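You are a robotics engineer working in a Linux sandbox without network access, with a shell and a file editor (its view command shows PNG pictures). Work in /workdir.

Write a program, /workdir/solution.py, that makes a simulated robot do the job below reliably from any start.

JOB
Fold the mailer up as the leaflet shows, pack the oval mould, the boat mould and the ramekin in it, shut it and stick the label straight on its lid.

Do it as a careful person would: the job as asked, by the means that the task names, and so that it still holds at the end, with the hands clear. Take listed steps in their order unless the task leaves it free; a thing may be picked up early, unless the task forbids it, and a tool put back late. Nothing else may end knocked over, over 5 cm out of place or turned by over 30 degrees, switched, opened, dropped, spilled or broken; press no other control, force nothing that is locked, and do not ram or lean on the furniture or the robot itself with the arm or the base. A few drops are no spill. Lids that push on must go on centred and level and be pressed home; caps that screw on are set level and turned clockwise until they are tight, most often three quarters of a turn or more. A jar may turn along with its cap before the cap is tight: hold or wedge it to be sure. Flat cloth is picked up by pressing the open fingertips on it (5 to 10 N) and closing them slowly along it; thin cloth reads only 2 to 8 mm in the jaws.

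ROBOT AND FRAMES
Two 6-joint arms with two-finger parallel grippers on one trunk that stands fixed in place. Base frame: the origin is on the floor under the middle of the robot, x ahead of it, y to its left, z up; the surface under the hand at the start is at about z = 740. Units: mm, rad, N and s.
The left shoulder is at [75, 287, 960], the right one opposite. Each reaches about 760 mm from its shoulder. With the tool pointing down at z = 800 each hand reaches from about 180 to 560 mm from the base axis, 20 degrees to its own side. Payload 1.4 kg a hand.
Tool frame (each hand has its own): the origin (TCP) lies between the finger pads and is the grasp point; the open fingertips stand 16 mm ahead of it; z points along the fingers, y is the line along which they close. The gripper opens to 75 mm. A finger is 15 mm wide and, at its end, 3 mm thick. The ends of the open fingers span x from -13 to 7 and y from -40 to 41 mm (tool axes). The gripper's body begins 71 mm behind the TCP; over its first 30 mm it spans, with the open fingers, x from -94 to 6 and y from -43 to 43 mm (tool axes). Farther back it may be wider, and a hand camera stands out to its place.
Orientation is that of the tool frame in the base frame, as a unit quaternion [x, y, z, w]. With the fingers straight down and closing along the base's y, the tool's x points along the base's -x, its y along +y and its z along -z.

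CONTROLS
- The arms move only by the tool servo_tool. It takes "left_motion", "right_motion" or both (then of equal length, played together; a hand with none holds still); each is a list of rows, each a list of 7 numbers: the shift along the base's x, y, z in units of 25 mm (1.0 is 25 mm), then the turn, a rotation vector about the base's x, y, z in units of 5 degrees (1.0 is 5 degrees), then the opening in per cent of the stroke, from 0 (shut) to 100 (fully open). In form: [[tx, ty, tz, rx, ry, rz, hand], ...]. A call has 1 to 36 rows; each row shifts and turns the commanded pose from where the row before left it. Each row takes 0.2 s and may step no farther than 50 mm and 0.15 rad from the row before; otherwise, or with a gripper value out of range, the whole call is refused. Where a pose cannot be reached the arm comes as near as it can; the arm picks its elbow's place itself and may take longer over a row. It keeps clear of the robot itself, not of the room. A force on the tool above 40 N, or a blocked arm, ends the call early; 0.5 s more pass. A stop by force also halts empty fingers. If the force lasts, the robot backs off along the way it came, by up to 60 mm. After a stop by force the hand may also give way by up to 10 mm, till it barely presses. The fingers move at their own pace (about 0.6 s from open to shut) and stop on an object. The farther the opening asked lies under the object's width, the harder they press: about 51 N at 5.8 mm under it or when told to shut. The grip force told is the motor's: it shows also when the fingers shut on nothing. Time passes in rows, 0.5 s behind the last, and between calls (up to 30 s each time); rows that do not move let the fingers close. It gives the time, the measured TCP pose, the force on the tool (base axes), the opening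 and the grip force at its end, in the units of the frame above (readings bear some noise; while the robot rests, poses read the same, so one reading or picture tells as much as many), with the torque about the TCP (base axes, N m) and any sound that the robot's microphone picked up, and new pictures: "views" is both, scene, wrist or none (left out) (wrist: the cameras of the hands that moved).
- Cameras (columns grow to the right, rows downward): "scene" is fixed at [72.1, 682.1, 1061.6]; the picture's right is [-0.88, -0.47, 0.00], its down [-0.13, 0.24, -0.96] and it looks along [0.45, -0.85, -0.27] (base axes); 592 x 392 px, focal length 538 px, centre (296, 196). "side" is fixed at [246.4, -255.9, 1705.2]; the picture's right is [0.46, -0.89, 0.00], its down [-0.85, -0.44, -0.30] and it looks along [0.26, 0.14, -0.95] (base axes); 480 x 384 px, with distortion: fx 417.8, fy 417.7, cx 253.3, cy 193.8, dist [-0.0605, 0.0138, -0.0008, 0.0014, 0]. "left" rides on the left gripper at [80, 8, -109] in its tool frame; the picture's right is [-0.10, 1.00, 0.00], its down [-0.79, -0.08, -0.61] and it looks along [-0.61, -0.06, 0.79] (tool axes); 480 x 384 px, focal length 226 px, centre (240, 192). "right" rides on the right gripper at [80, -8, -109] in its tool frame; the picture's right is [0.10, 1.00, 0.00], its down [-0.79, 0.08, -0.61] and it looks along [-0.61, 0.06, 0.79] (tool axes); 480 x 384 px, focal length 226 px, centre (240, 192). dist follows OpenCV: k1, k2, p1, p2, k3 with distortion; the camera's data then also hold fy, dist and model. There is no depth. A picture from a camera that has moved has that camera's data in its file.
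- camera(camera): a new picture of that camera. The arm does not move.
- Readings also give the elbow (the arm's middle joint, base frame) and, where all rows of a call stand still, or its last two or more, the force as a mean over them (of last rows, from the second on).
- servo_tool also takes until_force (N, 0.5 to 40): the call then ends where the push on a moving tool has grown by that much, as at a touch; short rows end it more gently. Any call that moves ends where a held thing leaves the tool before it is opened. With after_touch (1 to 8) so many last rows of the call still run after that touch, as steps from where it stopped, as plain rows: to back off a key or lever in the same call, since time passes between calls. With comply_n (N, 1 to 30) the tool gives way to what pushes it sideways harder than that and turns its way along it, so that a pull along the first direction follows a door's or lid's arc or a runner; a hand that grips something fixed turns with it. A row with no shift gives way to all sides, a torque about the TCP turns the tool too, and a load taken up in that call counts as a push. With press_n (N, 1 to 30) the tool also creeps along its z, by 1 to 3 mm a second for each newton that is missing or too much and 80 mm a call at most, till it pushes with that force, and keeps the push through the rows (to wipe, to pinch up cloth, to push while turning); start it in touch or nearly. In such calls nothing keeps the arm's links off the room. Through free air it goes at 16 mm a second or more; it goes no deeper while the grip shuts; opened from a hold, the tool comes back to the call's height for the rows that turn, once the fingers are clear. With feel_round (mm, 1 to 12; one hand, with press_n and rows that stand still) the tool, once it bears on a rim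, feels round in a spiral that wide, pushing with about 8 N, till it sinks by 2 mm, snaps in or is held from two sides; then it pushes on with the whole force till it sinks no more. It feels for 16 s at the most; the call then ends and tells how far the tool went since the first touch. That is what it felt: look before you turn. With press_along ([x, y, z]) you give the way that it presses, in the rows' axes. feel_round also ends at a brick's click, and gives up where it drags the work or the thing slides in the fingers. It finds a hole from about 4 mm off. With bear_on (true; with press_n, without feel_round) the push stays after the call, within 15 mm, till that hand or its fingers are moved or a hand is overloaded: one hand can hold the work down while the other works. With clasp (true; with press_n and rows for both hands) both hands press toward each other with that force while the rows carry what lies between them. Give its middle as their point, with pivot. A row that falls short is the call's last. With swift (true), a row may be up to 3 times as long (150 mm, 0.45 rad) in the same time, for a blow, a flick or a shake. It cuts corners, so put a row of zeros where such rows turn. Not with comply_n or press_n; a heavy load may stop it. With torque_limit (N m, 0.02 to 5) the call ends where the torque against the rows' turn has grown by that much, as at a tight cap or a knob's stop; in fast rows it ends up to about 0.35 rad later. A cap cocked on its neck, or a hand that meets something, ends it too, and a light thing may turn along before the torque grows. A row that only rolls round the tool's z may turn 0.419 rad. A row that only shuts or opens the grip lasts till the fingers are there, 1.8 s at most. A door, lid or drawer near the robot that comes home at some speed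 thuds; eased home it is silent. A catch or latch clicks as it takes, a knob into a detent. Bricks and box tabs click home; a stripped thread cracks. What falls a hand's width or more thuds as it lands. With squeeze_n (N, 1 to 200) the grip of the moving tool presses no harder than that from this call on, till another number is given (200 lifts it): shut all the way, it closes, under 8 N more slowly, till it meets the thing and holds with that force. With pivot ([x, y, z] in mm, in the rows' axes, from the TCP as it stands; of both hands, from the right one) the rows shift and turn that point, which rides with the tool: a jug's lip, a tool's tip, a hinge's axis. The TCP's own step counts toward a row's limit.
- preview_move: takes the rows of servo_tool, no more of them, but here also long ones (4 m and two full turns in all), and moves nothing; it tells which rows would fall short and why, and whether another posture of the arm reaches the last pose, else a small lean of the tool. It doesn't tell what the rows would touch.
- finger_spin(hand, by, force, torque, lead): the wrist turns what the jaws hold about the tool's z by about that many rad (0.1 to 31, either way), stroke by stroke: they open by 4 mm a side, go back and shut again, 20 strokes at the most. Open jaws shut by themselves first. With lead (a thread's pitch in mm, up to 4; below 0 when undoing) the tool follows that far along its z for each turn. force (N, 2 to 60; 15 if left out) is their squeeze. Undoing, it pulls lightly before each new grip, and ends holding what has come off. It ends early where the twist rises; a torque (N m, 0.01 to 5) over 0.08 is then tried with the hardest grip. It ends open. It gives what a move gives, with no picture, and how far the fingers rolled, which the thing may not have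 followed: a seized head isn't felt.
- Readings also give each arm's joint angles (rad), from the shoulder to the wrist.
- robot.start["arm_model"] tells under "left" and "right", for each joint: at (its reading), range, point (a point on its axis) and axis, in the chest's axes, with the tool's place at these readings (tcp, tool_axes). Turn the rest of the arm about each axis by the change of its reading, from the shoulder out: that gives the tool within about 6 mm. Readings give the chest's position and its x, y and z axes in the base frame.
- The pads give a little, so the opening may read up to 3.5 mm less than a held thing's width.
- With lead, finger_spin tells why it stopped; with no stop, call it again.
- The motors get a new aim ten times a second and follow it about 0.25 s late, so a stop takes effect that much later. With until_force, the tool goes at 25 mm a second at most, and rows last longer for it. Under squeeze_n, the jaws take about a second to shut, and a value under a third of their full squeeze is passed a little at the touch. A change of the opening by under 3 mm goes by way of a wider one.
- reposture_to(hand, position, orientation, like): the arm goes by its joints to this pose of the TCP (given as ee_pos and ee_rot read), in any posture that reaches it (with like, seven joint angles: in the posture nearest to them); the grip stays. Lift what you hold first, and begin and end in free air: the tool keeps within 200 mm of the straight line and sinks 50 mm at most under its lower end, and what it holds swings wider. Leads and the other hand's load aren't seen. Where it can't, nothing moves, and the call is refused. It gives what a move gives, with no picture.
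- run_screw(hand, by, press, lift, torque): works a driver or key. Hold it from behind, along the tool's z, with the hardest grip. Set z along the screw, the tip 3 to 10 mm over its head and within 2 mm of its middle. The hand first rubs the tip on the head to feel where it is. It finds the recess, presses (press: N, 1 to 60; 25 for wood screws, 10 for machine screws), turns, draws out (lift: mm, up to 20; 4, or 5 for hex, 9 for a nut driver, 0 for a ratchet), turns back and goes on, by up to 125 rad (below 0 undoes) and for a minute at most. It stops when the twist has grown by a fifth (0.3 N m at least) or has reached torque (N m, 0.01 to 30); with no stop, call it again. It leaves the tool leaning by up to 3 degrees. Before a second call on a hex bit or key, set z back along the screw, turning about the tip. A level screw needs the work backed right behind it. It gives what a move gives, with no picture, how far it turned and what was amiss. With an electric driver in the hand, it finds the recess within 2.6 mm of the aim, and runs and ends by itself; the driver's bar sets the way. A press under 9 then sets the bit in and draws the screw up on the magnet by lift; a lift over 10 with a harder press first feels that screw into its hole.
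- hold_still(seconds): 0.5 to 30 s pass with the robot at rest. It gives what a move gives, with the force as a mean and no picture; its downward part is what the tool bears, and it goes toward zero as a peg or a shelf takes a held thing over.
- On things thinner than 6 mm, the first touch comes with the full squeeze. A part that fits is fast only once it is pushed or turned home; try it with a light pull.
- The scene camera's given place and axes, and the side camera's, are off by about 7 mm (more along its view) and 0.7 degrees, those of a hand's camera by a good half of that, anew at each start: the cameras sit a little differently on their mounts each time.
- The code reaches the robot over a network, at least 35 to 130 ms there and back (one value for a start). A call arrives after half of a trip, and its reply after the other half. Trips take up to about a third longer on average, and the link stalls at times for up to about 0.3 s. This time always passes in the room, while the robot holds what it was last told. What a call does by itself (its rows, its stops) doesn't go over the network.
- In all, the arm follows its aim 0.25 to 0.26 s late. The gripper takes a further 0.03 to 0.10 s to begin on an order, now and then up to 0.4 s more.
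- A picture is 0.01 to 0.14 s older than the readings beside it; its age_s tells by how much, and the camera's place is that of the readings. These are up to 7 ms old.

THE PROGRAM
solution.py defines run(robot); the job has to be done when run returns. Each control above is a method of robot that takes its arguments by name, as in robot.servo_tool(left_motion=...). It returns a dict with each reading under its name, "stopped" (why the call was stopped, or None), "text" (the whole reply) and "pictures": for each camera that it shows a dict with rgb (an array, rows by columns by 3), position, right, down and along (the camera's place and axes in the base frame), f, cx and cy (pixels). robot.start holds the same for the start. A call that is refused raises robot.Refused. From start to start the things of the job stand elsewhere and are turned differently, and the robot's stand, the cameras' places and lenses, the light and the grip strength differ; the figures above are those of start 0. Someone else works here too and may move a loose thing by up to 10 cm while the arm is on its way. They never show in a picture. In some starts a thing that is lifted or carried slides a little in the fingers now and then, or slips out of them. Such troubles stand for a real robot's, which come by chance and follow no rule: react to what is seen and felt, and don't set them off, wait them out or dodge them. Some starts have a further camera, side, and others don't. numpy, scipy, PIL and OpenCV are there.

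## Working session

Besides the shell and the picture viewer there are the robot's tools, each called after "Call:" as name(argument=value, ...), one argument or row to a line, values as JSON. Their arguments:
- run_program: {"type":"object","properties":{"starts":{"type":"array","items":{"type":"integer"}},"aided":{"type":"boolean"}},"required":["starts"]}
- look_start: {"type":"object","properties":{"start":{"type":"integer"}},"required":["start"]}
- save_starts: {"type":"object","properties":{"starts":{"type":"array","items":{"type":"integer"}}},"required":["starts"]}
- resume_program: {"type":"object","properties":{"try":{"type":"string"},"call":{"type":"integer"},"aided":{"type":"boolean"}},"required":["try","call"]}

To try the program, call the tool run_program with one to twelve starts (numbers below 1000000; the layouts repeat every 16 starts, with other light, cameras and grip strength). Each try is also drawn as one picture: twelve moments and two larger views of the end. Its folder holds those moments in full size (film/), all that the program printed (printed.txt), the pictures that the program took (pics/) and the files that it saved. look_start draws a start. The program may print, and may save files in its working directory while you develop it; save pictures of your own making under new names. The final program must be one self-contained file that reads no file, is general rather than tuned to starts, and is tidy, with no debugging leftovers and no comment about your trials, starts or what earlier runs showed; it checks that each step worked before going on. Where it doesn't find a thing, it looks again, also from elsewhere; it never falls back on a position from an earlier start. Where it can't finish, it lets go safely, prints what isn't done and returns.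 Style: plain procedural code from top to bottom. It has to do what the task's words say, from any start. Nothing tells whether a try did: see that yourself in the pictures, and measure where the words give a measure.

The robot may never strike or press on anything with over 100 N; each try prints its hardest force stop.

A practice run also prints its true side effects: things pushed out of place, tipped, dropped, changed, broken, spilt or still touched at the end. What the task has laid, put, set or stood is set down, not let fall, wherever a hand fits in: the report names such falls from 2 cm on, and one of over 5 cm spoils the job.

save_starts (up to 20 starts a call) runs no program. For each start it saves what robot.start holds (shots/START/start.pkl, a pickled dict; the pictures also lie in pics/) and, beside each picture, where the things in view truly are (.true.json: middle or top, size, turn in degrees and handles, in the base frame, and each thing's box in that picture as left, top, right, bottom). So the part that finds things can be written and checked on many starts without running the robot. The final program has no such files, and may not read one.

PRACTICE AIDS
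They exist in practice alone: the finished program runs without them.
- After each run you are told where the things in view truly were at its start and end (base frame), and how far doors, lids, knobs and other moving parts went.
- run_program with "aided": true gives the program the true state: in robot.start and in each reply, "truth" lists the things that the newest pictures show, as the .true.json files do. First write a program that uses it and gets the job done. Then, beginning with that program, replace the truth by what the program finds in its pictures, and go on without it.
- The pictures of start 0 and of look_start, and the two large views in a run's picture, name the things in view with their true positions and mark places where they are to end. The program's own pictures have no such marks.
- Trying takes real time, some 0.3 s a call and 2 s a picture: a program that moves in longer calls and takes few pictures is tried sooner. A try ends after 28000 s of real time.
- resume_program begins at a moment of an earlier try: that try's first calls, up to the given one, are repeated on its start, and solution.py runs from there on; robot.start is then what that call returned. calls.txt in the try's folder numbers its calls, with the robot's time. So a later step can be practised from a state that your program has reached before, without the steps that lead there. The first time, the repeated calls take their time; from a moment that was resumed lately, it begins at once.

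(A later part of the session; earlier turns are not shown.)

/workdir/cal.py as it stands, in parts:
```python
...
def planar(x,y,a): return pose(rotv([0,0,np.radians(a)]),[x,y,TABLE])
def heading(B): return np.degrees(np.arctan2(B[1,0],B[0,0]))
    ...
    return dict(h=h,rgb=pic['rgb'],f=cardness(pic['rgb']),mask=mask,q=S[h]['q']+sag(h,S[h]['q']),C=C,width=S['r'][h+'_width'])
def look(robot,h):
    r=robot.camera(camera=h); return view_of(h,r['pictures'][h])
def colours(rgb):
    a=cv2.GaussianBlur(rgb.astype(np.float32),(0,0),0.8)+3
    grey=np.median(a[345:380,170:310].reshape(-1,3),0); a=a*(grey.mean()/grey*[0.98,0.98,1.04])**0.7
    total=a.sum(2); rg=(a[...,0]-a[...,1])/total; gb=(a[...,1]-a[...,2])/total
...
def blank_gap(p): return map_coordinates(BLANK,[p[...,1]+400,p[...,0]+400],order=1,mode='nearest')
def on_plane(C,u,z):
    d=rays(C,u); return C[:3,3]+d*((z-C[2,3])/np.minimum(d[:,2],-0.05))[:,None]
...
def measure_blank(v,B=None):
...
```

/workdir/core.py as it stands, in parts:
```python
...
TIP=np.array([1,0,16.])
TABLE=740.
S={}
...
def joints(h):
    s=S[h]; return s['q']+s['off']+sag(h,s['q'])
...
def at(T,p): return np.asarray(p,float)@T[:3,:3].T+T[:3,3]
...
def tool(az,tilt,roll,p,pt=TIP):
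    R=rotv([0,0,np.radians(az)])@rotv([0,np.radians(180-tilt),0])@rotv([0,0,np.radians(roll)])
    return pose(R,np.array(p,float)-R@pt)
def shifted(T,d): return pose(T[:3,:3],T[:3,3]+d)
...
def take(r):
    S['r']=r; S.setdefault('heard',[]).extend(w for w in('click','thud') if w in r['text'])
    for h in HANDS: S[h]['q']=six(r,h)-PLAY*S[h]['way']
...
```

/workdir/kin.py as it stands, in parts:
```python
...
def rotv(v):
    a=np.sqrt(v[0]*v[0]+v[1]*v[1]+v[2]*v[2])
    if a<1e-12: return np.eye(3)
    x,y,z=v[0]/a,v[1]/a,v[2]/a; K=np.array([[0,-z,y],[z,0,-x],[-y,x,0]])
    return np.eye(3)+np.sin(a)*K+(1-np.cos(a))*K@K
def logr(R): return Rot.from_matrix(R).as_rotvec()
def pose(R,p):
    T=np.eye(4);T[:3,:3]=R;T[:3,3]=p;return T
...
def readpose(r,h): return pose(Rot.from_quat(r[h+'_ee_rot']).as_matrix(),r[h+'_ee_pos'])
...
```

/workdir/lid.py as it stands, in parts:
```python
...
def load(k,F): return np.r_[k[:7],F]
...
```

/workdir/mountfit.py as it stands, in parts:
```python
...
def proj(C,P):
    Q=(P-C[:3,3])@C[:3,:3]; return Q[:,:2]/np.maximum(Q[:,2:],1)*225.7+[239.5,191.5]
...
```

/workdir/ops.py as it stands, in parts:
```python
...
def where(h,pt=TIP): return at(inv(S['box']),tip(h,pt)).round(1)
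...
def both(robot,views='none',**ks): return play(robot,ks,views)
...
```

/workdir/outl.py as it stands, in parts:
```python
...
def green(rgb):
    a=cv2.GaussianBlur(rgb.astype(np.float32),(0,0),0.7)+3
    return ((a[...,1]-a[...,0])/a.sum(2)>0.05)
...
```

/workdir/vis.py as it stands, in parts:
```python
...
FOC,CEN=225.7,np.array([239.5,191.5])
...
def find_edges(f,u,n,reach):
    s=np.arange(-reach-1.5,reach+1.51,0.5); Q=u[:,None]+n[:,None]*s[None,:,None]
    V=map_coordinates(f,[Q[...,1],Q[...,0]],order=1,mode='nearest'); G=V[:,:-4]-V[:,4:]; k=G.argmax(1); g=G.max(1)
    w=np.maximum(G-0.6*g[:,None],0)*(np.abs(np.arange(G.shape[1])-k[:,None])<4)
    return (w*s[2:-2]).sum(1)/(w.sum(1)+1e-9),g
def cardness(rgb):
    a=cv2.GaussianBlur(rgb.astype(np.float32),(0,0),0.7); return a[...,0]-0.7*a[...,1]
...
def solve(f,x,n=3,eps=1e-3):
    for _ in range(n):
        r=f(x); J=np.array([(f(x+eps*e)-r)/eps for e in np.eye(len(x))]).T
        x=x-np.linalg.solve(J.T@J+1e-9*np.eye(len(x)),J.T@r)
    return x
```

View /workdir/pics/o.png

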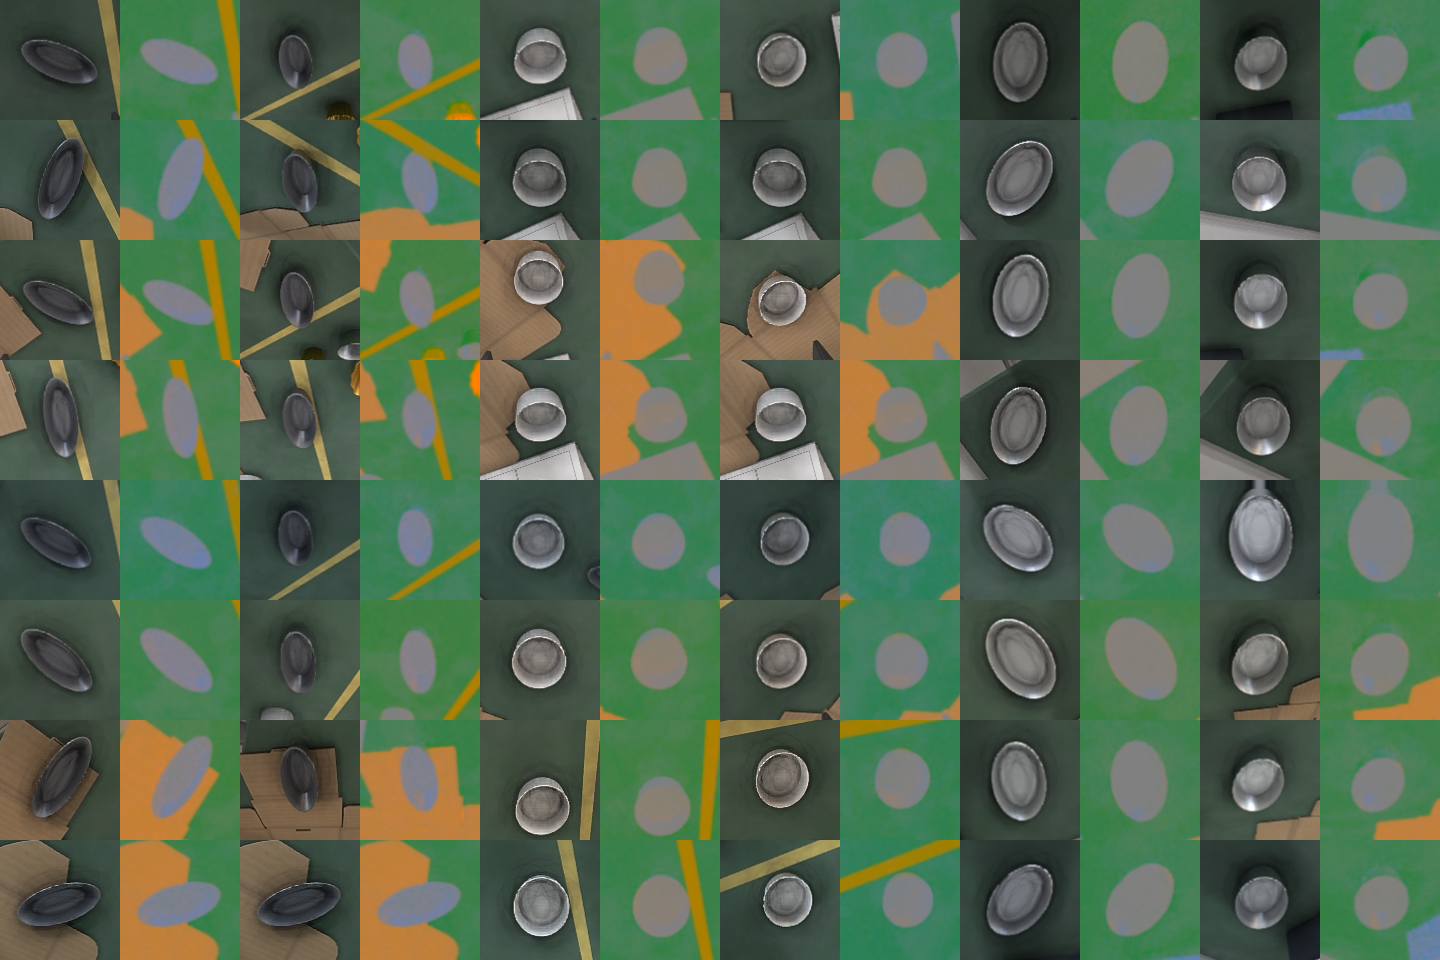

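```bash
cd /workdir; cat > find.py <<'E'
from cal import *
MOULDS={'oval':(40.5,27,19,0.66,0.58),'boat':(41,17,17,0.66,0.5),'ramekin':(26,26,22,0.9,0.9)}
CELL=3.0
GRID=np.stack(np.meshgrid(np.arange(130,860,CELL),np.arange(-680,560,CELL),indexing='ij'),-1)
def chroma(rgb):
    a=cv2.GaussianBlur(rgb.astype(np.float32),(0,0),0.8)+3
    grey=np.median(a[345:380,170:310].reshape(-1,3),0); a=a*(grey.mean()/grey*[0.98,0.98,1.04])**0.7
    total=a.sum(2); return (a[...,0]-a[...,1])/total,(a[...,1]-a[...,2])/total,total
def tinted(v):
    if 'grey' not in v:
        rg,gb,total=chroma(v['rgb']); green=(rg<-0.035)&(gb>0.015)
        v.update(grey=np.clip((0.075-gb-0.5*np.abs(rg))/0.065,0,1),green=green,light=total/np.median(total[green] if green.any() else total))
    return v
def from_above(v,image,z,outside=0):
    P=np.dstack([GRID,np.full(GRID.shape[:2],z)]); u=proj(v['C'],P).astype(np.float32)
    return cv2.remap(np.where(v['mask']>0,outside,image).astype(np.float32),u[...,0],u[...,1],cv2.INTER_LINEAR,borderValue=outside)
def on_grid(image,p): return map_coordinates(image,np.moveaxis((p[...,:2]-GRID[0,0])/CELL,-1,0),order=1,mode='nearest')
def find_table(views):
    """the frame of the table's front right corner"""
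    front=[]; right=[]
    for v in map(tinted,views):
        top=cv2.morphologyEx(np.float32(v['green']),cv2.MORPH_OPEN,np.ones((5,5))); soft=cv2.GaussianBlur(top,(0,0),2)
        rim=(top>cv2.erode(top,np.ones((3,3))))&(cv2.dilate(v['mask'],np.ones((7,7)))==0)&(cv2.dilate(v['grey'],np.ones((7,7)))>0.5)
        u=np.argwhere(rim)[:,::-1]; n=np.c_[cv2.Sobel(soft,-1,1,0)[rim],cv2.Sobel(soft,-1,0,1)[rim]]; n/=np.linalg.norm(n,axis=1)[:,None]+1e-6
        p=on_plane(v['C'],u,TABLE); d=on_plane(v['C'],u+np.c_[-n[:,1],n[:,0]],TABLE)-p; d/=np.linalg.norm(d,axis=1)[:,None]+1e-6
        low=on_plane(v['C'],u,TABLE-S.get('thick',25)); near=np.linalg.norm(p-v['C'][:3,3],axis=1)<650
        front.append(np.where(low[:,:1]>p[:,:1],low,p)[near&(d[:,1]<-0.9),:2]); right.append(p[near&(d[:,0]>0.9)&(p[:,1]<-250),:2])
    front=np.concatenate(front); right=np.concatenate(right)
    if len(front)<100 or len(right)<30: return None
    def peak(x):
        g=np.arange(x.min(),x.max()+1); votes=np.exp(-((x[:,None]-g)/3)**2).sum(0); return votes.max(),g[votes.argmax()]
    (_,x),a=max((peak(front[::3]@planar(0,0,a)[:2,0]),a) for a in np.arange(-5,5.1,0.25))
    R=planar(0,0,a)[:2,:2]; S['fr']=front@R-[x,0]
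    return planar(*R@[x,peak(right@R[:,1])[1]],a)
def free_map(views):
    """distance from each place on the table to the nearest thing standing on it"""
    clear=np.max([from_above(v,cv2.erode(1-tinted(v)['grey'],np.ones((2,2))),TABLE) for v in views],0)>0.6
    gold=np.max([from_above(v,cv2.morphologyEx(np.float32(chroma(v['rgb'])[1]>0.15),cv2.MORPH_OPEN,np.ones((3,3))),TABLE+10) for v in views[:4]],0)>0.5
    return clear&~cv2.morphologyEx(np.uint8(gold),cv2.MORPH_OPEN,np.ones((9,9))).astype(bool)
def mould_points(name):
    a,b,h,fa,fb=MOULDS[name]; t=np.linspace(0,2*np.pi,72,endpoint=False)
    return np.r_[np.c_[a*np.cos(t),b*np.sin(t),h+0*t],np.c_[a*fa*np.cos(t),b*fb*np.sin(t),0*t]]
def fit_mould(v,name,B,reaches=(7,5,3,2,2)):
    """match a mould's outline to the picture; gives its pose and the share of the outline that fits"""
    t=np.linspace(0,2*np.pi,48,endpoint=False); n=np.c_[np.cos(t),np.sin(t)]; M=mould_points(name); C=v['C']
    moved=lambda x:B@pose(rotv([0,0,np.radians(x[2])]),[x[0],x[1],0]); x=np.zeros(4)
    for reach in reaches:
        P=M[(proj(C,at(moved(x),M))@n.T).argmax(0)]; u=proj(C,at(moved(x),P))+n*(0.7+x[3]); k=np.clip(np.int32(u),0,[479,383])
        off,g=find_edges(v['grey'],u,n,reach); ok=(g>0.25)&(v['mask'][k[:,1],k[:,0]]==0)
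        gaps=lambda x:((proj(C,at(moved(x),P))-u)*n).sum(1)+0.7+x[3]-off
        w=ok/np.sqrt(1+(gaps(x)/(reach/3))**2); x=solve(lambda x:np.r_[gaps(x)*w,x*[0.03,0.03,0.02,6]],x,1,0.01)
    inside=map_coordinates(v['grey'],(u-n*3).T[::-1],order=1,mode='nearest')
    return moved(x),np.mean(ok*inside*np.exp(-(gaps(x)*np.linalg.norm(B[:3,3]-C[:3,3])/FOC/1.6)**2))
def find_mould(v,name,near=None,most=130,z=TABLE):
    """the place in this view that looks most like the mould, and how well it does"""
    a,b,h,_,_=MOULDS[name]; grey=from_above(tinted(v),v['grey'],z+h-3,0.4); g=np.stack(np.meshgrid(*[np.arange(-18,19)*CELL]*2,indexing='ij'),-1)
    turns=np.arange(-90,90,15) if a>b else [0]; scores=[]
    for t in turns:
        p=g@planar(0,0,t)[:2,:2]; oval=lambda d:np.hypot(p[...,0]/(a+d),p[...,1]/(b+d))<1; ring=oval(11)&~oval(4)
        scores.append(cv2.filter2D(grey,-1,np.float32(oval(-2)/oval(-2).sum()-ring/ring.sum())))
    score=np.max(scores,0)*(np.linalg.norm(GRID-near[:2],axis=-1)<most if near is not None else 1); found=[(0,None)]
    for _ in range(5):
        i=np.unravel_index(score.argmax(),score.shape)
        if score[i]<0.45: break
        B=planar(*GRID[i],turns[np.argmax([s[i] for s in scores])]); B[2,3]=z; B,share=fit_mould(v,name,B); score[np.linalg.norm(GRID-GRID[i],axis=-1)<25]=0
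        light=np.median(map_coordinates(v['light'],proj(v['C'],at(B,mould_points(name)[:72]*[0.7,0.7,1])).T[::-1],order=1,mode='nearest'))
        found.append((share,B,light))
    return sorted(found[1:],key=lambda f:-f[0])
def find_label(v,z=TABLE+75):
    """the label on its feeder: a white oblong on dark blue"""
    rg,gb,total=chroma(v['rgb']); light=tinted(v)['light']; blue=(gb<-0.015)&(light<1.1)
    white=np.uint8(from_above(v,(light>1.3)&(v['grey']>0.5),z)>0.5); blue=from_above(v,blue,z); best=(0,None)
    for c in cv2.findContours(cv2.morphologyEx(white,cv2.MORPH_CLOSE,np.ones((3,3))),cv2.RETR_LIST,cv2.CHAIN_APPROX_NONE)[0]:
        (j,i),size,a=cv2.minAreaRect(c); size=(np.array(size)+1)*CELL
        if np.abs(np.sort(size)-[52,76]).max()>14: continue
        B=planar(*GRID[0,0]+np.array([i,j])*CELL,(180-a-90*(size[1]>size[0]))%180-90); B[2,3]=z
        share=on_grid(blue,at(B,[[x,y,0] for x in(5,20,35,50) for y in(-38,38)]+[[52,y,0] for y in(-20,0,20)])).mean()
        best=max(best,(share,B),key=lambda b:b[0])
    return fit_label(v,best[1]) if best[0]>0.5 else None
def label_outline():
    t=np.linspace(-0.85,0.85,12); o=np.ones(12)
    return np.r_[np.c_[38*t,26*o],np.c_[38*t,-26*o],np.c_[38*o,26*t],np.c_[-38*o,26*t]],np.repeat([[0,1],[0,-1],[1,0],[-1,0]],12,0)
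def fit_label(v,B,f=None):
    P,N=[np.c_[a,np.zeros(48)] for a in label_outline()]; C=v['C']; f=v['rgb'][...,2].astype(np.float32) if f is None else f
    moved=lambda x:B@pose(rotv([0,0,np.radians(x[2])]),[x[0],x[1],x[3]]); x=np.zeros(4)
    for reach in (5,4,2,2):
        u=proj(C,at(moved(x),P)); t=proj(C,at(moved(x),P+np.cross([0,0,1],N)))-u; n=np.c_[-t[:,1],t[:,0]]/np.linalg.norm(t,axis=1)[:,None]
        n*=np.sign(((proj(C,at(moved(x),P+N))-u)*n).sum(1))[:,None]; off,g=find_edges(f,u,n,reach); k=np.clip(np.int32(u),0,[479,383]); ok=(g>15)&(v['mask'][k[:,1],k[:,0]]==0)
        gaps=lambda x:((proj(C,at(moved(x),P))-u)*n).sum(1)-off
        w=ok/np.sqrt(1+(gaps(x)/(reach/3))**2); x=solve(lambda x:np.r_[gaps(x)*w,x*[0.03,0.03,0.03,0.3]],x,1,0.01)
    return moved(x) if np.mean(ok&(np.abs(gaps(x))<1))>0.6 else None
E
cat > t1.py <<'E'
from find import *
import pickle,time
np.set_printoptions(precision=1,suppress=True,linewidth=200)
ims=[]
for s in (0,3,4,6,8,9,12,15):
    d=pickle.load(open(f'runs/077_start{s}/views.pkl','rb')); G=d['G']; vs=d['survey']; out=[]
    for th in (15,25,35):
        S['thick']=th; T=inv(G)@find_table(vs); out.append((round(at(T,[0,-T[1,3],0])[0],1),round(T[1,3]),round(heading(T),1),int((np.abs(S['fr'][:,0])<2).sum())))
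    print(s,out)
    for n,m in(('oval','oval mould'),('boat','boat mould'),('ramekin','ramekin')):
        a=d['truth'][m]; o=[]
        for v in vs[:4]+[v for k,v in d['close'] if k==m]:
            f=find_mould(v,n); e=lambda B:np.linalg.norm((inv(G)@B)[:2,3]-a['centre'][:2])
            good=[x for x in f if e(x[1])<12]; bad=[x for x in f if e(x[1])>=12]
            o.append((f"{good[0][0]:.2f}/{good[0][2]:.1f}/e{e(good[0][1]):.0f}" if good else '-')+(f"!{bad[0][0]:.2f}/{bad[0][2]:.1f}" if bad and bad[0][0]>0.3 else ''))
        print('  ',n,*o)
    a=d['truth']['label']; o=[]
    for v in vs[:4]+[d['close'][-1][1]]:
        B=find_label(v); o.append('-' if B is None else str(np.r_[(inv(G)@B)[:3,3]-a['centre'],heading(inv(G)@B)-a['yaw']-90]))
    print('   label',*o)
    ims.append(np.uint8(free_map(vs))[::-1,::-1]*255)
cv2.imwrite('pics/o.png',np.vstack([np.hstack(ims[:4]),np.hstack(ims[4:])]))
E
time python3 t1.py
```

```text
0 [(np.float64(252.6), -484, np.float64(0.3), 1691), (np.float64(252.6), -484, np.float64(0.3), 1519), (np.float64(253.6), -484, np.float64(0.3), 1341)]
   oval 0.75/1.9/e1!0.48/2.1 0.73/1.8/e3 -!0.46/1.9 -!0.42/2.0 0.96/1.3/e3 0.59/1.8/e1!0.34/0.6
   boat 0.90/1.0/e2!0.43/1.9 0.51/1.1/e8!0.35/2.0 -!0.31/2.1 -!0.37/3.0 0.90/0.9/e0!0.32/2.1 0.81/1.0/e4!0.48/1.9
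   ramekin 0.95/1.9/e3!0.36/1.5 -!0.39/2.0 0.92/1.8/e1 0.66/1.8/e4 0.96/1.6/e4!0.42/2.5 0.96/1.4/e0
   label - - - - -
3 [(np.float64(252.5), -586, np.float64(0.0), 2004), (np.float64(253.5), -586, np.float64(0.0), 1891), (np.float64(253.5), -586, np.float64(0.0), 1603)]
   oval -!0.37/1.8 0.80/1.9/e3!0.34/1.1 -!0.38/1.5 - 0.98/1.5/e1 0.67/1.7/e3
   boat 0.69/1.0/e2 0.76/1.1/e1 0.51/0.8/e1!0.36/2.4 - 0.80/0.8/e1!0.33/1.7 0.77/0.9/e2
   ramekin 0.75/1.6/e1 -!0.44/1.6 0.66/1.5/e1 0.79/1.4/e2 0.92/1.5/e2
   label - - - - -
4 [(np.float64(302.2), -486, np.float64(-0.1), 1784), (np.float64(304.2), -486, np.float64(-0.1), 1859), (np.float64(305.2), -486, np.float64(-0.1), 1360)]
   oval 0.71/1.8/e2!0.37/1.0 -!0.38/1.1 -!0.38/1.7 0.93/1.6/e1!0.49/2.0 0.98/1.4/e3 0.64/2.0/e2!0.37/2.7
   boat 0.52/1.0/e4 0.51/1.0/e2 -!0.38/2.2 - 0.79/0.9/e1!0.32/2.1 0.68/0.9/e4!0.41/1.9
   ramekin 0.87/1.8/e4!0.34/1.4 - 0.89/1.7/e3!0.31/2.8 0.71/1.8/e4!0.47/2.0 -!0.60/1.6 0.94/1.5/e2
   label - - - - -
6 [(np.float64(253.1), -535, np.float64(0.5), 2159), (np.float64(253.6), -534, np.float64(0.3), 1967), (np.float64(254.1), -535, np.float64(0.5), 1800)]
   oval -!0.47/2.0 0.94/1.9/e6!0.34/1.0 -!0.47/1.9 -!0.35/2.6 0.98/1.6/e7 0.69/2.0/e6
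   boat - 0.49/1.0/e3 0.50/0.9/e1 0.35/0.9/e4!0.41/2.5 0.55/0.8/e1!0.33/2.2 0.59/1.0/e1!0.33/2.2
   ramekin 0.77/1.7/e1!0.34/1.7 -!0.31/1.9 0.89/1.5/e2 0.37/1.8/e1 0.88/1.5/e4
   label - - - - -
8 [(np.float64(203.0), -533, np.float64(-0.3), 685), (np.float64(203.0), -533, np.float64(-0.3), 647), (np.float64(203.0), -533, np.float64(-0.3), 602)]
   oval -!0.49/1.7 0.83/1.5/e2!0.46/1.7 -!0.48/1.4 -!0.39/1.1 0.92/1.5/e2 0.77/1.8/e2!0.38/2.0
   boat 0.84/1.0/e4 - 0.75/0.9/e2 0.68/0.9/e5 0.81/0.9/e3!0.31/2.4 0.87/0.9/e8!0.43/2.4
   ramekin 0.96/1.8/e2 0.70/1.7/e0 0.94/1.6/e1 0.56/1.6/e2 0.97/1.5/e2 0.91/1.6/e4
   label - - - - -
9 [(np.float64(302.1), -582, np.float64(0.1), 1079), (np.float64(304.3), -582, np.float64(0.1), 1248), (np.float64(305.9), -582, np.float64(0.1), 1040)]
   oval -!0.51/1.9 0.45/1.8/e3 -!0.49/1.5 0.46/1.7/e3!0.33/1.7 0.95/1.5/e2 0.72/1.6/e2!0.31/1.8
   boat 0.91/1.0/e1 0.74/0.8/e2 0.66/0.9/e1 -!0.39/2.2 0.94/0.8/e1 0.83/0.9/e1!0.41/1.9
   ramekin 0.95/1.8/e1!0.31/1.5 - 0.93/1.7/e1!0.35/2.3 0.76/1.6/e2 0.91/1.6/e1 0.95/1.5/e1
   label - - - - -
12 [(np.float64(303.0), -436, np.float64(0.3), 1420), (np.float64(304.1), -436, np.float64(0.3), 1267), (np.float64(303.7), -435, np.float64(-0.2), 879)]
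   oval 0.65/1.9/e4!0.35/0.8 0.86/1.8/e2 -!0.43/1.7 0.72/1.5/e3!0.45/1.9 0.98/1.5/e2 0.66/2.0/e5!0.63/2.1
   boat 0.84/0.9/e2 0.52/1.1/e2!0.45/1.9 -!0.31/2.7 - 0.88/0.7/e1 0.71/0.9/e0
   ramekin -!0.35/1.3 -!0.42/2.0 0.80/1.7/e3 0.55/1.7/e2!0.33/1.7 - 0.97/1.5/e2
   label - - - - -
15 [(np.float64(202.5), -484, np.float64(-0.4), 1041), (np.float64(202.5), -484, np.float64(-0.4), 992), (np.float64(202.5), -484, np.float64(-0.4), 943)]
   oval 0.63/1.8/e5!0.34/1.0 0.65/1.6/e3 - - 0.92/1.2/e2 0.73/1.9/e2
   boat 0.66/1.0/e2!0.33/1.7 0.62/1.1/e2!0.36/2.8 0.70/0.8/e2!0.31/2.2 0.41/1.1/e6 0.86/0.8/e4!0.34/0.5
   ramekin 0.84/1.8/e4 0.35/1.7/e3!0.33/2.1 - - 0.91/1.5/e5 0.93/1.5/e7
   label - - - - -
real	0m44.475s
user	0m43.439s
sys	0m0.755s
```

View /workdir/pics/o.png

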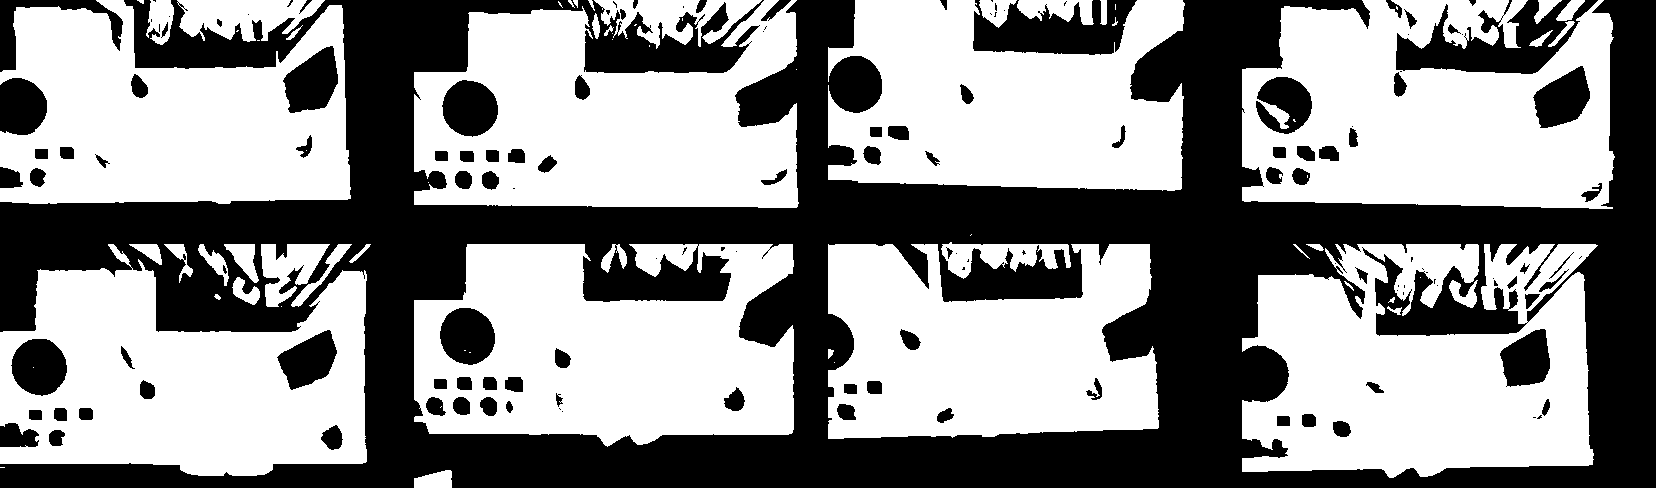

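```bash
cd /workdir; cat > t1.py <<'E'
from find import *
import pickle,time,devlog
np.set_printoptions(precision=1,suppress=True,linewidth=200)
for s in (4,12):
    lg=devlog.load(f'runs/077_start{s}')
    for a,b in zip(lg,lg[1:]):
        if b['name']=='camera':
            h=b['kw']['camera']; p=b['r']['pictures'][h]; Ca=readpose(a['r'],h)@MOUNT[h]
            d=np.linalg.norm(Ca[:3,3]-p['position'])
            if d>1.2: print(s,b['n'],h,round(d,1),[k for k in b['r'] if k!='pictures'][:8],a['r']['text'][-300:] if d>5 else '')
for s in (0,8):
    d=pickle.load(open(f'runs/077_start{s}/views.pkl','rb')); v=tinted(d['close'][-1][1]); rg,gb,total=chroma(v['rgb'])
    for p in([0,0,0],[50,0,0],[20,38,0]):
        a=d['truth']['label']; B=d['G']@planar(*a['centre'][:2],a['yaw']+90); B[2,3]=815; u=np.int32(proj(v['C'],at(B,p)))[::-1]; print(p,[round(float(x[tuple(u)]),3) for x in(rg,gb,v['light'],v['grey'])])
    white=np.uint8(from_above(v,(v['light']>1.3)&(v['grey']>0.5),815)>0.5)
    for c in cv2.findContours(cv2.morphologyEx(white,cv2.MORPH_CLOSE,np.ones((3,3))),cv2.RETR_LIST,cv2.CHAIN_APPROX_NONE)[0]:
        if len(c)>40: print(cv2.minAreaRect(c),B[:2,3],heading(B))
E
python3 t1.py
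```

```text
Traceback (most recent call last):
  File "/workdir/t1.py", line 8, in <module>
    h=b['kw']['camera']; p=b['r']['pictures'][h]; Ca=readpose(a['r'],h)@MOUNT[h]
                                                     ~~~~~~~~^^^^^^^^^^
  File "/workdir/kin.py", line 37, in readpose
    def readpose(r,h): return pose(Rot.from_quat(r[h+'_ee_rot']).as_matrix(),r[h+'_ee_pos'])
                                                 ~^^^^^^^^^^^^^
KeyError: 'right_ee_rot'
```

```bash
cd /workdir; python3 - <<'E'
s=open('t1.py').read()
s=s.replace("for a,b in zip(lg,lg[1:]):\n","for b in lg:\n        if 'left_ee_rot' in b['r']: a=b\n")
open('t1.py','w').write(s)
E
python3 t1.py
```

```text
4 30 left 2.2 ['stopped', 'text', 'taken', 'truth'] 
[0, 0, 0] [0.008, 0.006, 2.928, 0.996]
[50, 0, 0] [-0.009, -0.019, 0.849, 1.0]
[20, 38, 0] [-0.01, -0.021, 0.934, 1.0]
((178.30001831054688, 184.40000915527344), (33.09380340576172, 15.652474403381348), 26.56505012512207) [ 530.2 -360. ] 8.439005372033257
((199.01724243164062, 177.70689392089844), (31.753902435302734, 13.55575942993164), 21.801410675048828) [ 530.2 -360. ] 8.439005372033257
((100.42972564697266, 199.27838134765625), (78.08525848388672, 66.33609008789062), 8.972626686096191) [ 530.2 -360. ] 8.439005372033257
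((203.1614990234375, 194.87246704101562), (146.21803283691406, 47.3443489074707), 48.12213134765625) [ 530.2 -360. ] 8.439005372033257
((107.14160919189453, 135.67051696777344), (25.84972381591797, 31.70392417907715), 81.25383758544922) [ 530.2 -360. ] 8.439005372033257
((32.12445831298828, 142.3166046142578), (54.76396179199219, 122.33111572265625), 52.594642639160156) [ 530.2 -360. ] 8.439005372033257
[0, 0, 0] [0.006, -0.004, 2.993, 1.0]
[50, 0, 0] [-0.023, -0.032, 0.834, 1.0]
[20, 38, 0] [-0.017, -0.027, 0.873, 1.0]
((206.0655517578125, 185.935791015625), (160.8621368408203, 54.343284606933594), 53.03944396972656) [ 447.6 -363.8] 19.049451910355625
((121.0, 164.5), (53.0, 10.0), 90.0) [ 447.6 -363.8] 19.049451910355625
((105.3597412109375, 105.40724182128906), (25.89790153503418, 32.5573616027832), 70.34617614746094) [ 447.6 -363.8] 19.049451910355625
((32.44921875, 130.55215454101562), (51.4566535949707, 124.04934692382812), 38.53017807006836) [ 447.6 -363.8] 19.049451910355625
```

```bash
cd /workdir; cat > t1.py <<'E'
from find import *
import pickle,time,devlog
np.set_printoptions(precision=1,suppress=True,linewidth=200)
ims=[]
for s in (4,12):
    lg=devlog.load(f'runs/077_start{s}'); last=None
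    for b in lg:
        for t in b['r'].get('truth') or []:
            if t['name']=='ramekin' and t['centre']!=last: last=t['centre']; print(s,b['n'],last)
        if 'left_ee_rot' in b['r'] and 24<b['n']<36: print(b['n'],b['r']['left_ft_force'],b['r']['stopped'],np.degrees(six(b['r'],'left')).round())
    d=pickle.load(open(f'runs/077_start{s}/views.pkl','rb')); v=[v for n,v in d['close'] if n=='ramekin'][0]; im=v['rgb'].copy()
    for p in POLY: cv2.polylines(im,[np.int32(proj(v['C'],at(d['box'],np.c_[p,np.zeros(len(p))+3])))],True,(255,0,0))
    ims.append(im)
cv2.imwrite('pics/o.png',np.hstack(ims)[...,::-1])
E
python3 t1.py
```

```text
4 0 [561.0, 153.0, 754.0]
26 [3.3, -1.5, -0.4] None [ 32.  -5. 136.  38. 125.  76.]
28 [-0.1, -0.6, -0.5] None [ 32.  -8. 130.  45. 125.  76.]
29 [3.1, -1.4, 1.5] None [15. 61. 33. 78. 90. -3.]
31 [10.3, -2.5, 0.8] None [ 17.  48.  58.  72.  86. -91.]
33 [0.1, 0.7, -2.0] None [ 18.  47.  52.  78.  86. -91.]
34 [5.1, -1.2, 1.9] None [ 13.  -2. 113.  57.  89.  -8.]
35 [5.2, -1.5, 1.1] None [ 13.  -2. 113.  57.  89.  -8.]
12 0 [585.0, 287.0, 751.0]
26 [-0.2, -1.1, 2.3] None [ -2.   4. 128.  35.  52. -59.]
28 [0.3, -0.5, -2.9] None [ -1.  -0. 121.  45.  52. -59.]
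29 [-14.2, 1.0, -3.7] None [ 2. 59. 36. 69. 88.  2.]
31 [3.6, 1.2, -2.1] None [  5.  47.  58.  66.  83. -86.]
33 [0.8, 0.4, -0.8] None [  5.  46.  50.  72.  83. -86.]
34 [4.8, -0.5, 1.2] None [ 15.  -3. 113.  51.  86.  -4.]
35 [5.0, -0.8, 1.9] None [ 16.  -3. 113.  51.  86.  -4.]
```

View /workdir/pics/o.png

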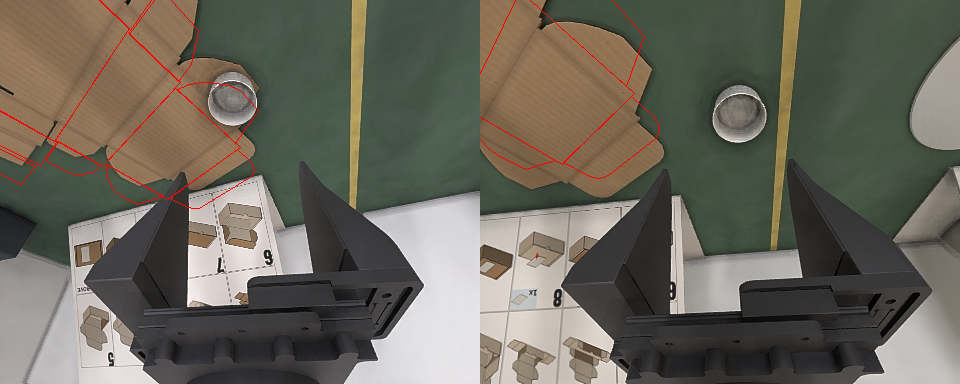

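```bash
cd /workdir; cat > t1.py <<'E'
from find import *
import pickle,time,devlog
np.set_printoptions(precision=1,suppress=True,linewidth=200)
for s in (4,12):
    lg=devlog.load(f'runs/077_start{s}')
    d=pickle.load(open(f'runs/077_start{s}/views.pkl','rb')); v=[v for n,v in d['close'] if n=='ramekin'][0]; v['f']=cardness(v['rgb'])
    print(measure_blank(v,d['box'])); C=d['box']@v['seen']; print('dp',C[:3,3]-v['C'][:3,3],'dr',np.degrees(logr(C[:3,:3]@v['C'][:3,:3].T)),v['C'][:3,3])
    p=lg[30]['r']['pictures']['left']; print({k:p[k] for k in p if k!='rgb'},lg[30]['r']['taken'] if len(str(lg[30]['r']['taken']))<200 else '',lg[30]['r']['text'][:300]); print(lg[29]['r']['text'][:260],lg[28]['r']['time_s'],len(lg[29]['kw']['left_motion']))
    print((readpose(lg[29]['r'],'left')@MOUNT['left'])[:3].round(2).tolist(),np.array(lg[29]['kw']['left_motion'])[-5:])
E
python3 t1.py
```

```text
True
dp [ 1.4 -4.5  8.5] dr [-0.8 -3.6  0. ] [446.  192.8 977. ]
{'position': array([446.6, 209.7, 982.5]), 'right': array([0.4, 0.9, 0. ]), 'down': array([ 0.6, -0.3,  0.7]), 'along': array([ 0.7, -0.3, -0.7]), 'f': 225.7, 'cx': 240.0, 'cy': 192.0, 'age_s': 0.014}  taken
time_s: 54.4
left_ee_pos: [530.9, 174.4, 884.2]
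left_ee_rot: [0.158, 0.985, -0.003, 0.063]
left_ft_force: [3.1, -1.4, 1.5]
left_moment: [0.05, 0.1, 0.08]
left_width: 75.1
left_grip_force: 0.1
left_joint angles: [0.267, 1.073, 0.0, 0.571, 1.37, 1.578, -0.052]
l 51.0 13
[[0.4, 0.64, 0.65, 444.51], [0.92, -0.3, -0.27, 209.63], [0.03, 0.7, -0.71, 981.89]] [[  0.7  -0.1  -0.   -0.1   0.8  -1.2 100. ]
 [  0.5  -0.    0.   -0.1   1.1  -1.2 100. ]
 [  1.4  -0.3  -0.1  -0.2  -0.1  -0.7 100. ]
 [  0.8  -0.2  -0.1  -0.1  -1.    0.5 100. ]
 [  0.    0.    0.    0.    0.    0.  100. ]]
True
dp [-12.1  -2.   -6.2] dr [0.1 2.8 0.4] [467.6 295.6 968.8]
{'position': array([473.3, 285.9, 971.7]), 'right': array([ 0.1,  1. , -0. ]), 'down': array([ 0.6, -0.1,  0.8]), 'along': array([ 0.8, -0.1, -0.6]), 'f': 225.7, 'cx': 240.0, 'cy': 192.0, 'age_s': 0.124}  taken
time_s: 52.3
left_ee_pos: [580.9, 272.5, 889.9]
left_ee_rot: [0.007, 0.99, -0.021, 0.141]
left_ft_force: [-14.2, 1.0, -3.7]
left_moment: [-0.01, -0.08, -0.01]
left_width: 74.9
left_grip_force: 0.1
left_joint angles: [0.04, 1.037, 0.0, 0.623, 1.199, 1.538, 0.03 49.2 12
[[0.11, 0.58, 0.8, 473.89], [0.99, -0.06, -0.1, 285.74], [-0.01, 0.81, -0.59, 971.27]] [[  0.8   0.1  -0.2   0.5   0.6   1.3 100. ]
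 [  0.5   0.2  -0.1   0.5   0.9   1.3 100. ]
 [  1.5   0.   -0.1   0.3  -0.2   0.8 100. ]
 [  0.8  -0.1   0.   -0.2  -1.   -0.5 100. ]
 [  0.    0.    0.    0.    0.    0.  100. ]]
```

```bash
cd /workdir; python3 - <<'E'
s=open('find.py').read()
s=s.replace("cv2.findContours(cv2.morphologyEx(white,cv2.MORPH_CLOSE,np.ones((3,3))),cv2.RETR_LIST","cv2.findContours(cv2.morphologyEx(cv2.morphologyEx(white,cv2.MORPH_CLOSE,np.ones((5,5))),cv2.MORPH_OPEN,np.ones((7,7))),cv2.RETR_LIST")
s=s.replace("blue=(gb<-0.015)&(light<1.1)","blue=(gb<-0.005)&(light<1.3)").replace("(light>1.3)&","(light>1.6)&").replace("S.get('thick',25)","25").replace("; S['fr']=front@R-[x,0]","")
a=s.index('def free_map'); b=s.index('def mould_points')
s=s[:a]+'''def free_map(views,B):
    """where the table is bare, or covered by no more than the flat blank"""
    votes=total=0
    for v in map(tinted,views):
        d=np.linalg.norm(GRID-v['C'][:2,3],axis=-1); weight=from_above(v,np.ones_like(v['grey']),TABLE)/(1+(d/(v['C'][2,3]-TABLE))**2)**3
        votes=votes+weight*from_above(v,v['green'],TABLE); total=total+weight
    card=blank_gap((GRID-B[:2,3])@B[:2,:2])<8
    return cv2.morphologyEx(np.uint8((votes>0.5*total)&(total>1e-3)|card),cv2.MORPH_CLOSE,cv2.getStructuringElement(cv2.MORPH_ELLIPSE,(9,9)))
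'''+s[b:]
open('find.py','w').write(s)
s=open('cal.py').read()
s=s.replace('''def look(robot,h):
''','''def look(robot,h):
    for _ in range(5):
        before=six(S['r'],h); take(robot.hold_still(seconds=0.5))
        if np.abs(six(S['r'],h)-before).max()<0.006: break
''')
open('cal.py','w').write(s)
E
cat > room.py <<'E'
from find import *
def box_gap(p,centre,half):
    d=np.abs(p-centre)-half; return np.linalg.norm(np.maximum(d,0),axis=-1)+np.minimum(d.max(-1),0)
def balls(h,q,w):
    """centres and radii of balls that stand for the arm; the first six are the fingers' ends"""
    T,P,A=fk(h,q); both=lambda p:[[x,s*y,z,r] for x,y,z,r in p for s in(1,-1)]
    hand=np.array(both([(1,w/2+1,14,3),(-6,w/2+2,-3,9),(-16,w/2+3,-22,14),(-45,w/2+10,-45,16),(-82,w/2+14,-56,14),(-6,w/2+14,-52,14)])+both([(x,34,z,14) for x in(-82,-44,-6) for z in(-74,-90)])
        +[[88,8*SIDE[h],-118,23],[45,4*SIDE[h],-118,8],[-44,0,-135,32],[-44,0,-175,32]])
    arm=[P[4],P[4]+A[4]*40,P[3]+A[3]*12,P[3]-A[3]*12,*[P[3]+(P[2]-P[3])*t for t in(0.25,0.5,0.75,1)]]
    return np.r_[at(T,hand[:,:3]),arm],np.r_[hand[:,3],[38]*len(arm)]
def room_gap(h,q,w,parts=False):
    """the arm's least distance from the stand, the wall, the table, the leaflet and the feeder"""
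    c,r=balls(h,q,w); p=at(inv(S['table']),c); gaps=dict(stand=box_gap(c,[0,0,821],[165,435,39])-r,wall=p[:,1]+15-r,table=(box_gap(p,[500,500,-15],[500,500,15])-r)[6:])
    if 'leaflet' in S: x,y=S['leaflet']; gaps['leaflet']=np.maximum((x+0.45*p[:,2]-p[:,0])*0.9,p[:,1]-y)-r
    if 'label' in S: gaps['feeder']=box_gap(at(inv(S['label']),c),[45,0,-38],[59,60,38])-r+6*(np.arange(len(r))<4)
    return {k:round(float(g.min())) for k,g in gaps.items()} if parts else min(g.min() for g in gaps.values())
def reach(h,T,seed=None):
    """joint angles for a pose with some travel to spare, or None"""
    for q in ([seed] if seed is not None else [])+[[0.3,0.4,1.0,0.7,1.57,j] for j in(0,1.4,-1.4)]:
        q,e=ik(h,T,q,30)
        if e<0.5:
            read=q-S[h]['off']; return q if np.all((read>LO+0.04)&(read<HI-0.04)) and q[2]>0.42 else None
def margin(h,poses,w):
    least=1e3; q=None
    for T in poses:
        q=reach(h,T,q)
        if q is None: return -1e3
        least=min(least,room_gap(h,q,w))
    return least
def swing(h,T,grip=None,start=None):
    """rows that lead to a pose by turning all joints evenly"""
    q0=ik(h,S[h]['aim'] if start is None else start,joints(h))[0]; q1=reach(h,T,q0); q1=ik(h,T,q0)[0] if q1 is None else q1
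    n=int(max(np.abs(q1-q0).max()/0.13,np.linalg.norm(fk(h,q0)[0][:3,3]-T[:3,3])/38))+1
    return [(fk(h,q0+(q1-q0)*t)[0],S[h]['grip'] if grip is None else grip,np.zeros(3)) for t in np.r_[np.arange(1,n+1)/n,1]]
E
cat > t1.py <<'E'
from room import *
import pickle
np.set_printoptions(precision=1,suppress=True,linewidth=200)
ims=[]
for s in (0,3,4,6,8,9,12,15):
    d=pickle.load(open(f'runs/077_start{s}/views.pkl','rb')); G=d['G']; vs=d['survey']
    a=d['truth']['label']; o=[]
    for v in vs[:4]+[d['close'][-1][1]]:
        B=find_label(v); o.append('-' if B is None else str(np.r_[(inv(G)@B)[:3,3]-a['centre'],heading(inv(G)@B)-a['yaw']-90]))
    print(s,'   label',*o)
    ims.append(np.uint8(free_map(vs,d['box']))[::-1,::-1]*255)
cv2.imwrite('pics/o.png',np.vstack([np.hstack(ims[:4]),np.hstack(ims[4:])]))
LAB=[(522,-366,-82),(591,-348,-102),(483,-357,-72),(503,-471,-82),(568,-385,-93),(509,-400,-118),(503,-381,-74),(545,-293,-79),(448,-364,-71),(581,-469,-108),(553,-331,-79),(524,-355,-90),(516,-356,-82),(470,-311,-69),(542,-271,-78),(450,-294,-83)]
WALL=[-484,-434,-484,-586,-486,-484,-535,-434,-533,-582,-434,-434,-436,-434,-434,-484]
S['right']=dict(off=np.zeros(6))
def grip(az,pitch,roll,p): 
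    R=rotv([0,np.radians(pitch),0])@tool(az,90,roll,[0,0,0])[:3,:3]; return pose(R,np.array(p)-R@TIP)
opts=[(az,p,r) for r in(-90,90) for p in (25,35) for az in(15,0,-15,-30,-45)]
print('     ',*[f'{a:4d}' for a,_,_ in opts])
S['table']=planar(254,-434,0)
for bx,by,a in((400,0,0),(430,0,0),(400,0,15),(400,0,30),(430,-40,0),(430,-40,20)):
    print('box  ',*[f"{max(-99,margin('right',[planar(bx,by,a)@grip(*o,[-31,-20,z]) for z in(110,65)],0)):4.0f}" for o in opts],bx,by,a)
for i,((x,y,a),w) in enumerate(zip(LAB,WALL)):
    S['table']=planar(254,w,0); S['label']=B=shifted(planar(x,y,a+90),[0,0,75])
    print(f'{i:5d}',*[f"{max(-99,margin('right',[B@grip(*o,p) for p in([-55,0,8],[-31,0,0],[-40,0,50])],20)):4.0f}" for o in opts])
E
time python3 t1.py
```

```text
0    label - - - [0.6 2.8 1.9 0.4] [5.8 0.8 0.9 0.7]
3    label - - - [2.  1.9 1.6 0.5] [ 2.2  0.1 -2.1  0.8]
4    label - - - [-4.   1.2  3.7 -0.6] [-3.6 -1.9 -0.7 -0.6]
6    label - - - [2.4 2.3 0.6 0.4] [ 4.8  3.  -1.   0.5]
8    label - - - [-3.6  1.   1.9 -0. ] [-1.9 -0.5  1.9 -3. ]
9    label [2.6 0.7 1.1 0.2] - - [-1.8  5.   2.7  0.2] [ 0.7  2.7 -0.   2.6]
12    label - - - [0.3 2.8 4.2 0.4] [3.6 1.4 1.  0.7]
15    label - - - [-2.2  0.1  2.3 -0.5] [-0.3  0.1  0.6 -0.4]
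        15    0  -15  -30  -45   15    0  -15  -30  -45   15    0  -15  -30  -45   15    0  -15  -30  -45
box    -14  -11    2   30  -99    6   11   24   44  -99    5  -99  -99  -99  -99  -99  -99  -99  -99  -99 400 0 0
box     15   18   30   36  -99   31   35   48   44  -99   19  -99  -99  -99  -99   44  -99  -99  -99  -99 430 0 0
box     -1  -10   -8    4   22   15    8    7   17   26   15   11  -99  -99  -99   48   25  -99  -99  -99 400 0 15
box     19    4   -5   -3    8   36   17    5    4   14   45   27   18   -1  -99   61   54   31   14  -99 400 0 30
box     14   17   29   36  -99   30   34   46   44  -99   15   15  -99  -99  -99   43  -99  -99  -99  -99 430 -40 0
box     22   22   20   29   22   47   35   31   37   26   43   29   29   17  -99   61   61   43  -99  -99 430 -40 20
    0  -28   -0   21   21   17  -27    2   19   19   15  -23   14   21   21   20  -21   14   19   19   18
    1  -12   21   21   21   17  -14   19   19   19   15    0   21   21   21  -99   -2   19   19   19  -99
    2  -99  -17  -99  -99  -99  -99  -13   18   19   15  -45   -7   21  -99  -99  -41   -2   19   19   18
    3  -99   -3   21   21   17  -99  -99   19   19   15  -26   11   21   21  -99  -24   11   19   19   18
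    4  -19   14   21   21   17  -20   13   19   19   15   -3   21   21   21   20   -4   19   19   19   18
    5   21   21   21   21   17   19   19   19   19   15   21   21   21  -99  -99   19   19   19  -99  -99
    6  -99   15   21  -99   17  -99   18   19   19   15  -12   21   21   21  -99   -8   19   19   19   18
    7  -12   15   21   21   17  -10   17   19   19   15  -10   21   21   21   20   -7   19   19   19   18
    8  -99    3  -99  -99  -99  -99  -99   19   19   15   -6   21   15  -99  -99   -1   19   19   19   18
    9   21   21   21   21   17   19   19   19   19   15   21   21   21   21   20   19   19   19   19   18
   10  -50  -23   10   21   17  -48  -21   13   19   15  -48   -9   15   21   20  -45   -8   16   19   18
   11  -48  -16   21   21   17  -48  -16   19   19   15  -35   -3   18   21   20  -35   -3   18   19   18
   12  -66  -38   -3   21   17  -65  -36   -1   19   15  -61  -24   -0   21   20  -59  -24    0   19   18
   13  -99  -28  -99  -99  -99  -99  -24    6   19   15  -58  -21   10  -99  -99  -53  -15   12   19   18
   14    8   21   21   21   17   10   19   19   19   15    9   21   21   21   20   12   19   19   19   18
   15  -99  -99  -99   21   17   19   19   19   19   15   21   17  -99  -99   15   19   19   19   19   18
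real	0m18.870s
user	0m18.779s
sys	0m0.553s
```

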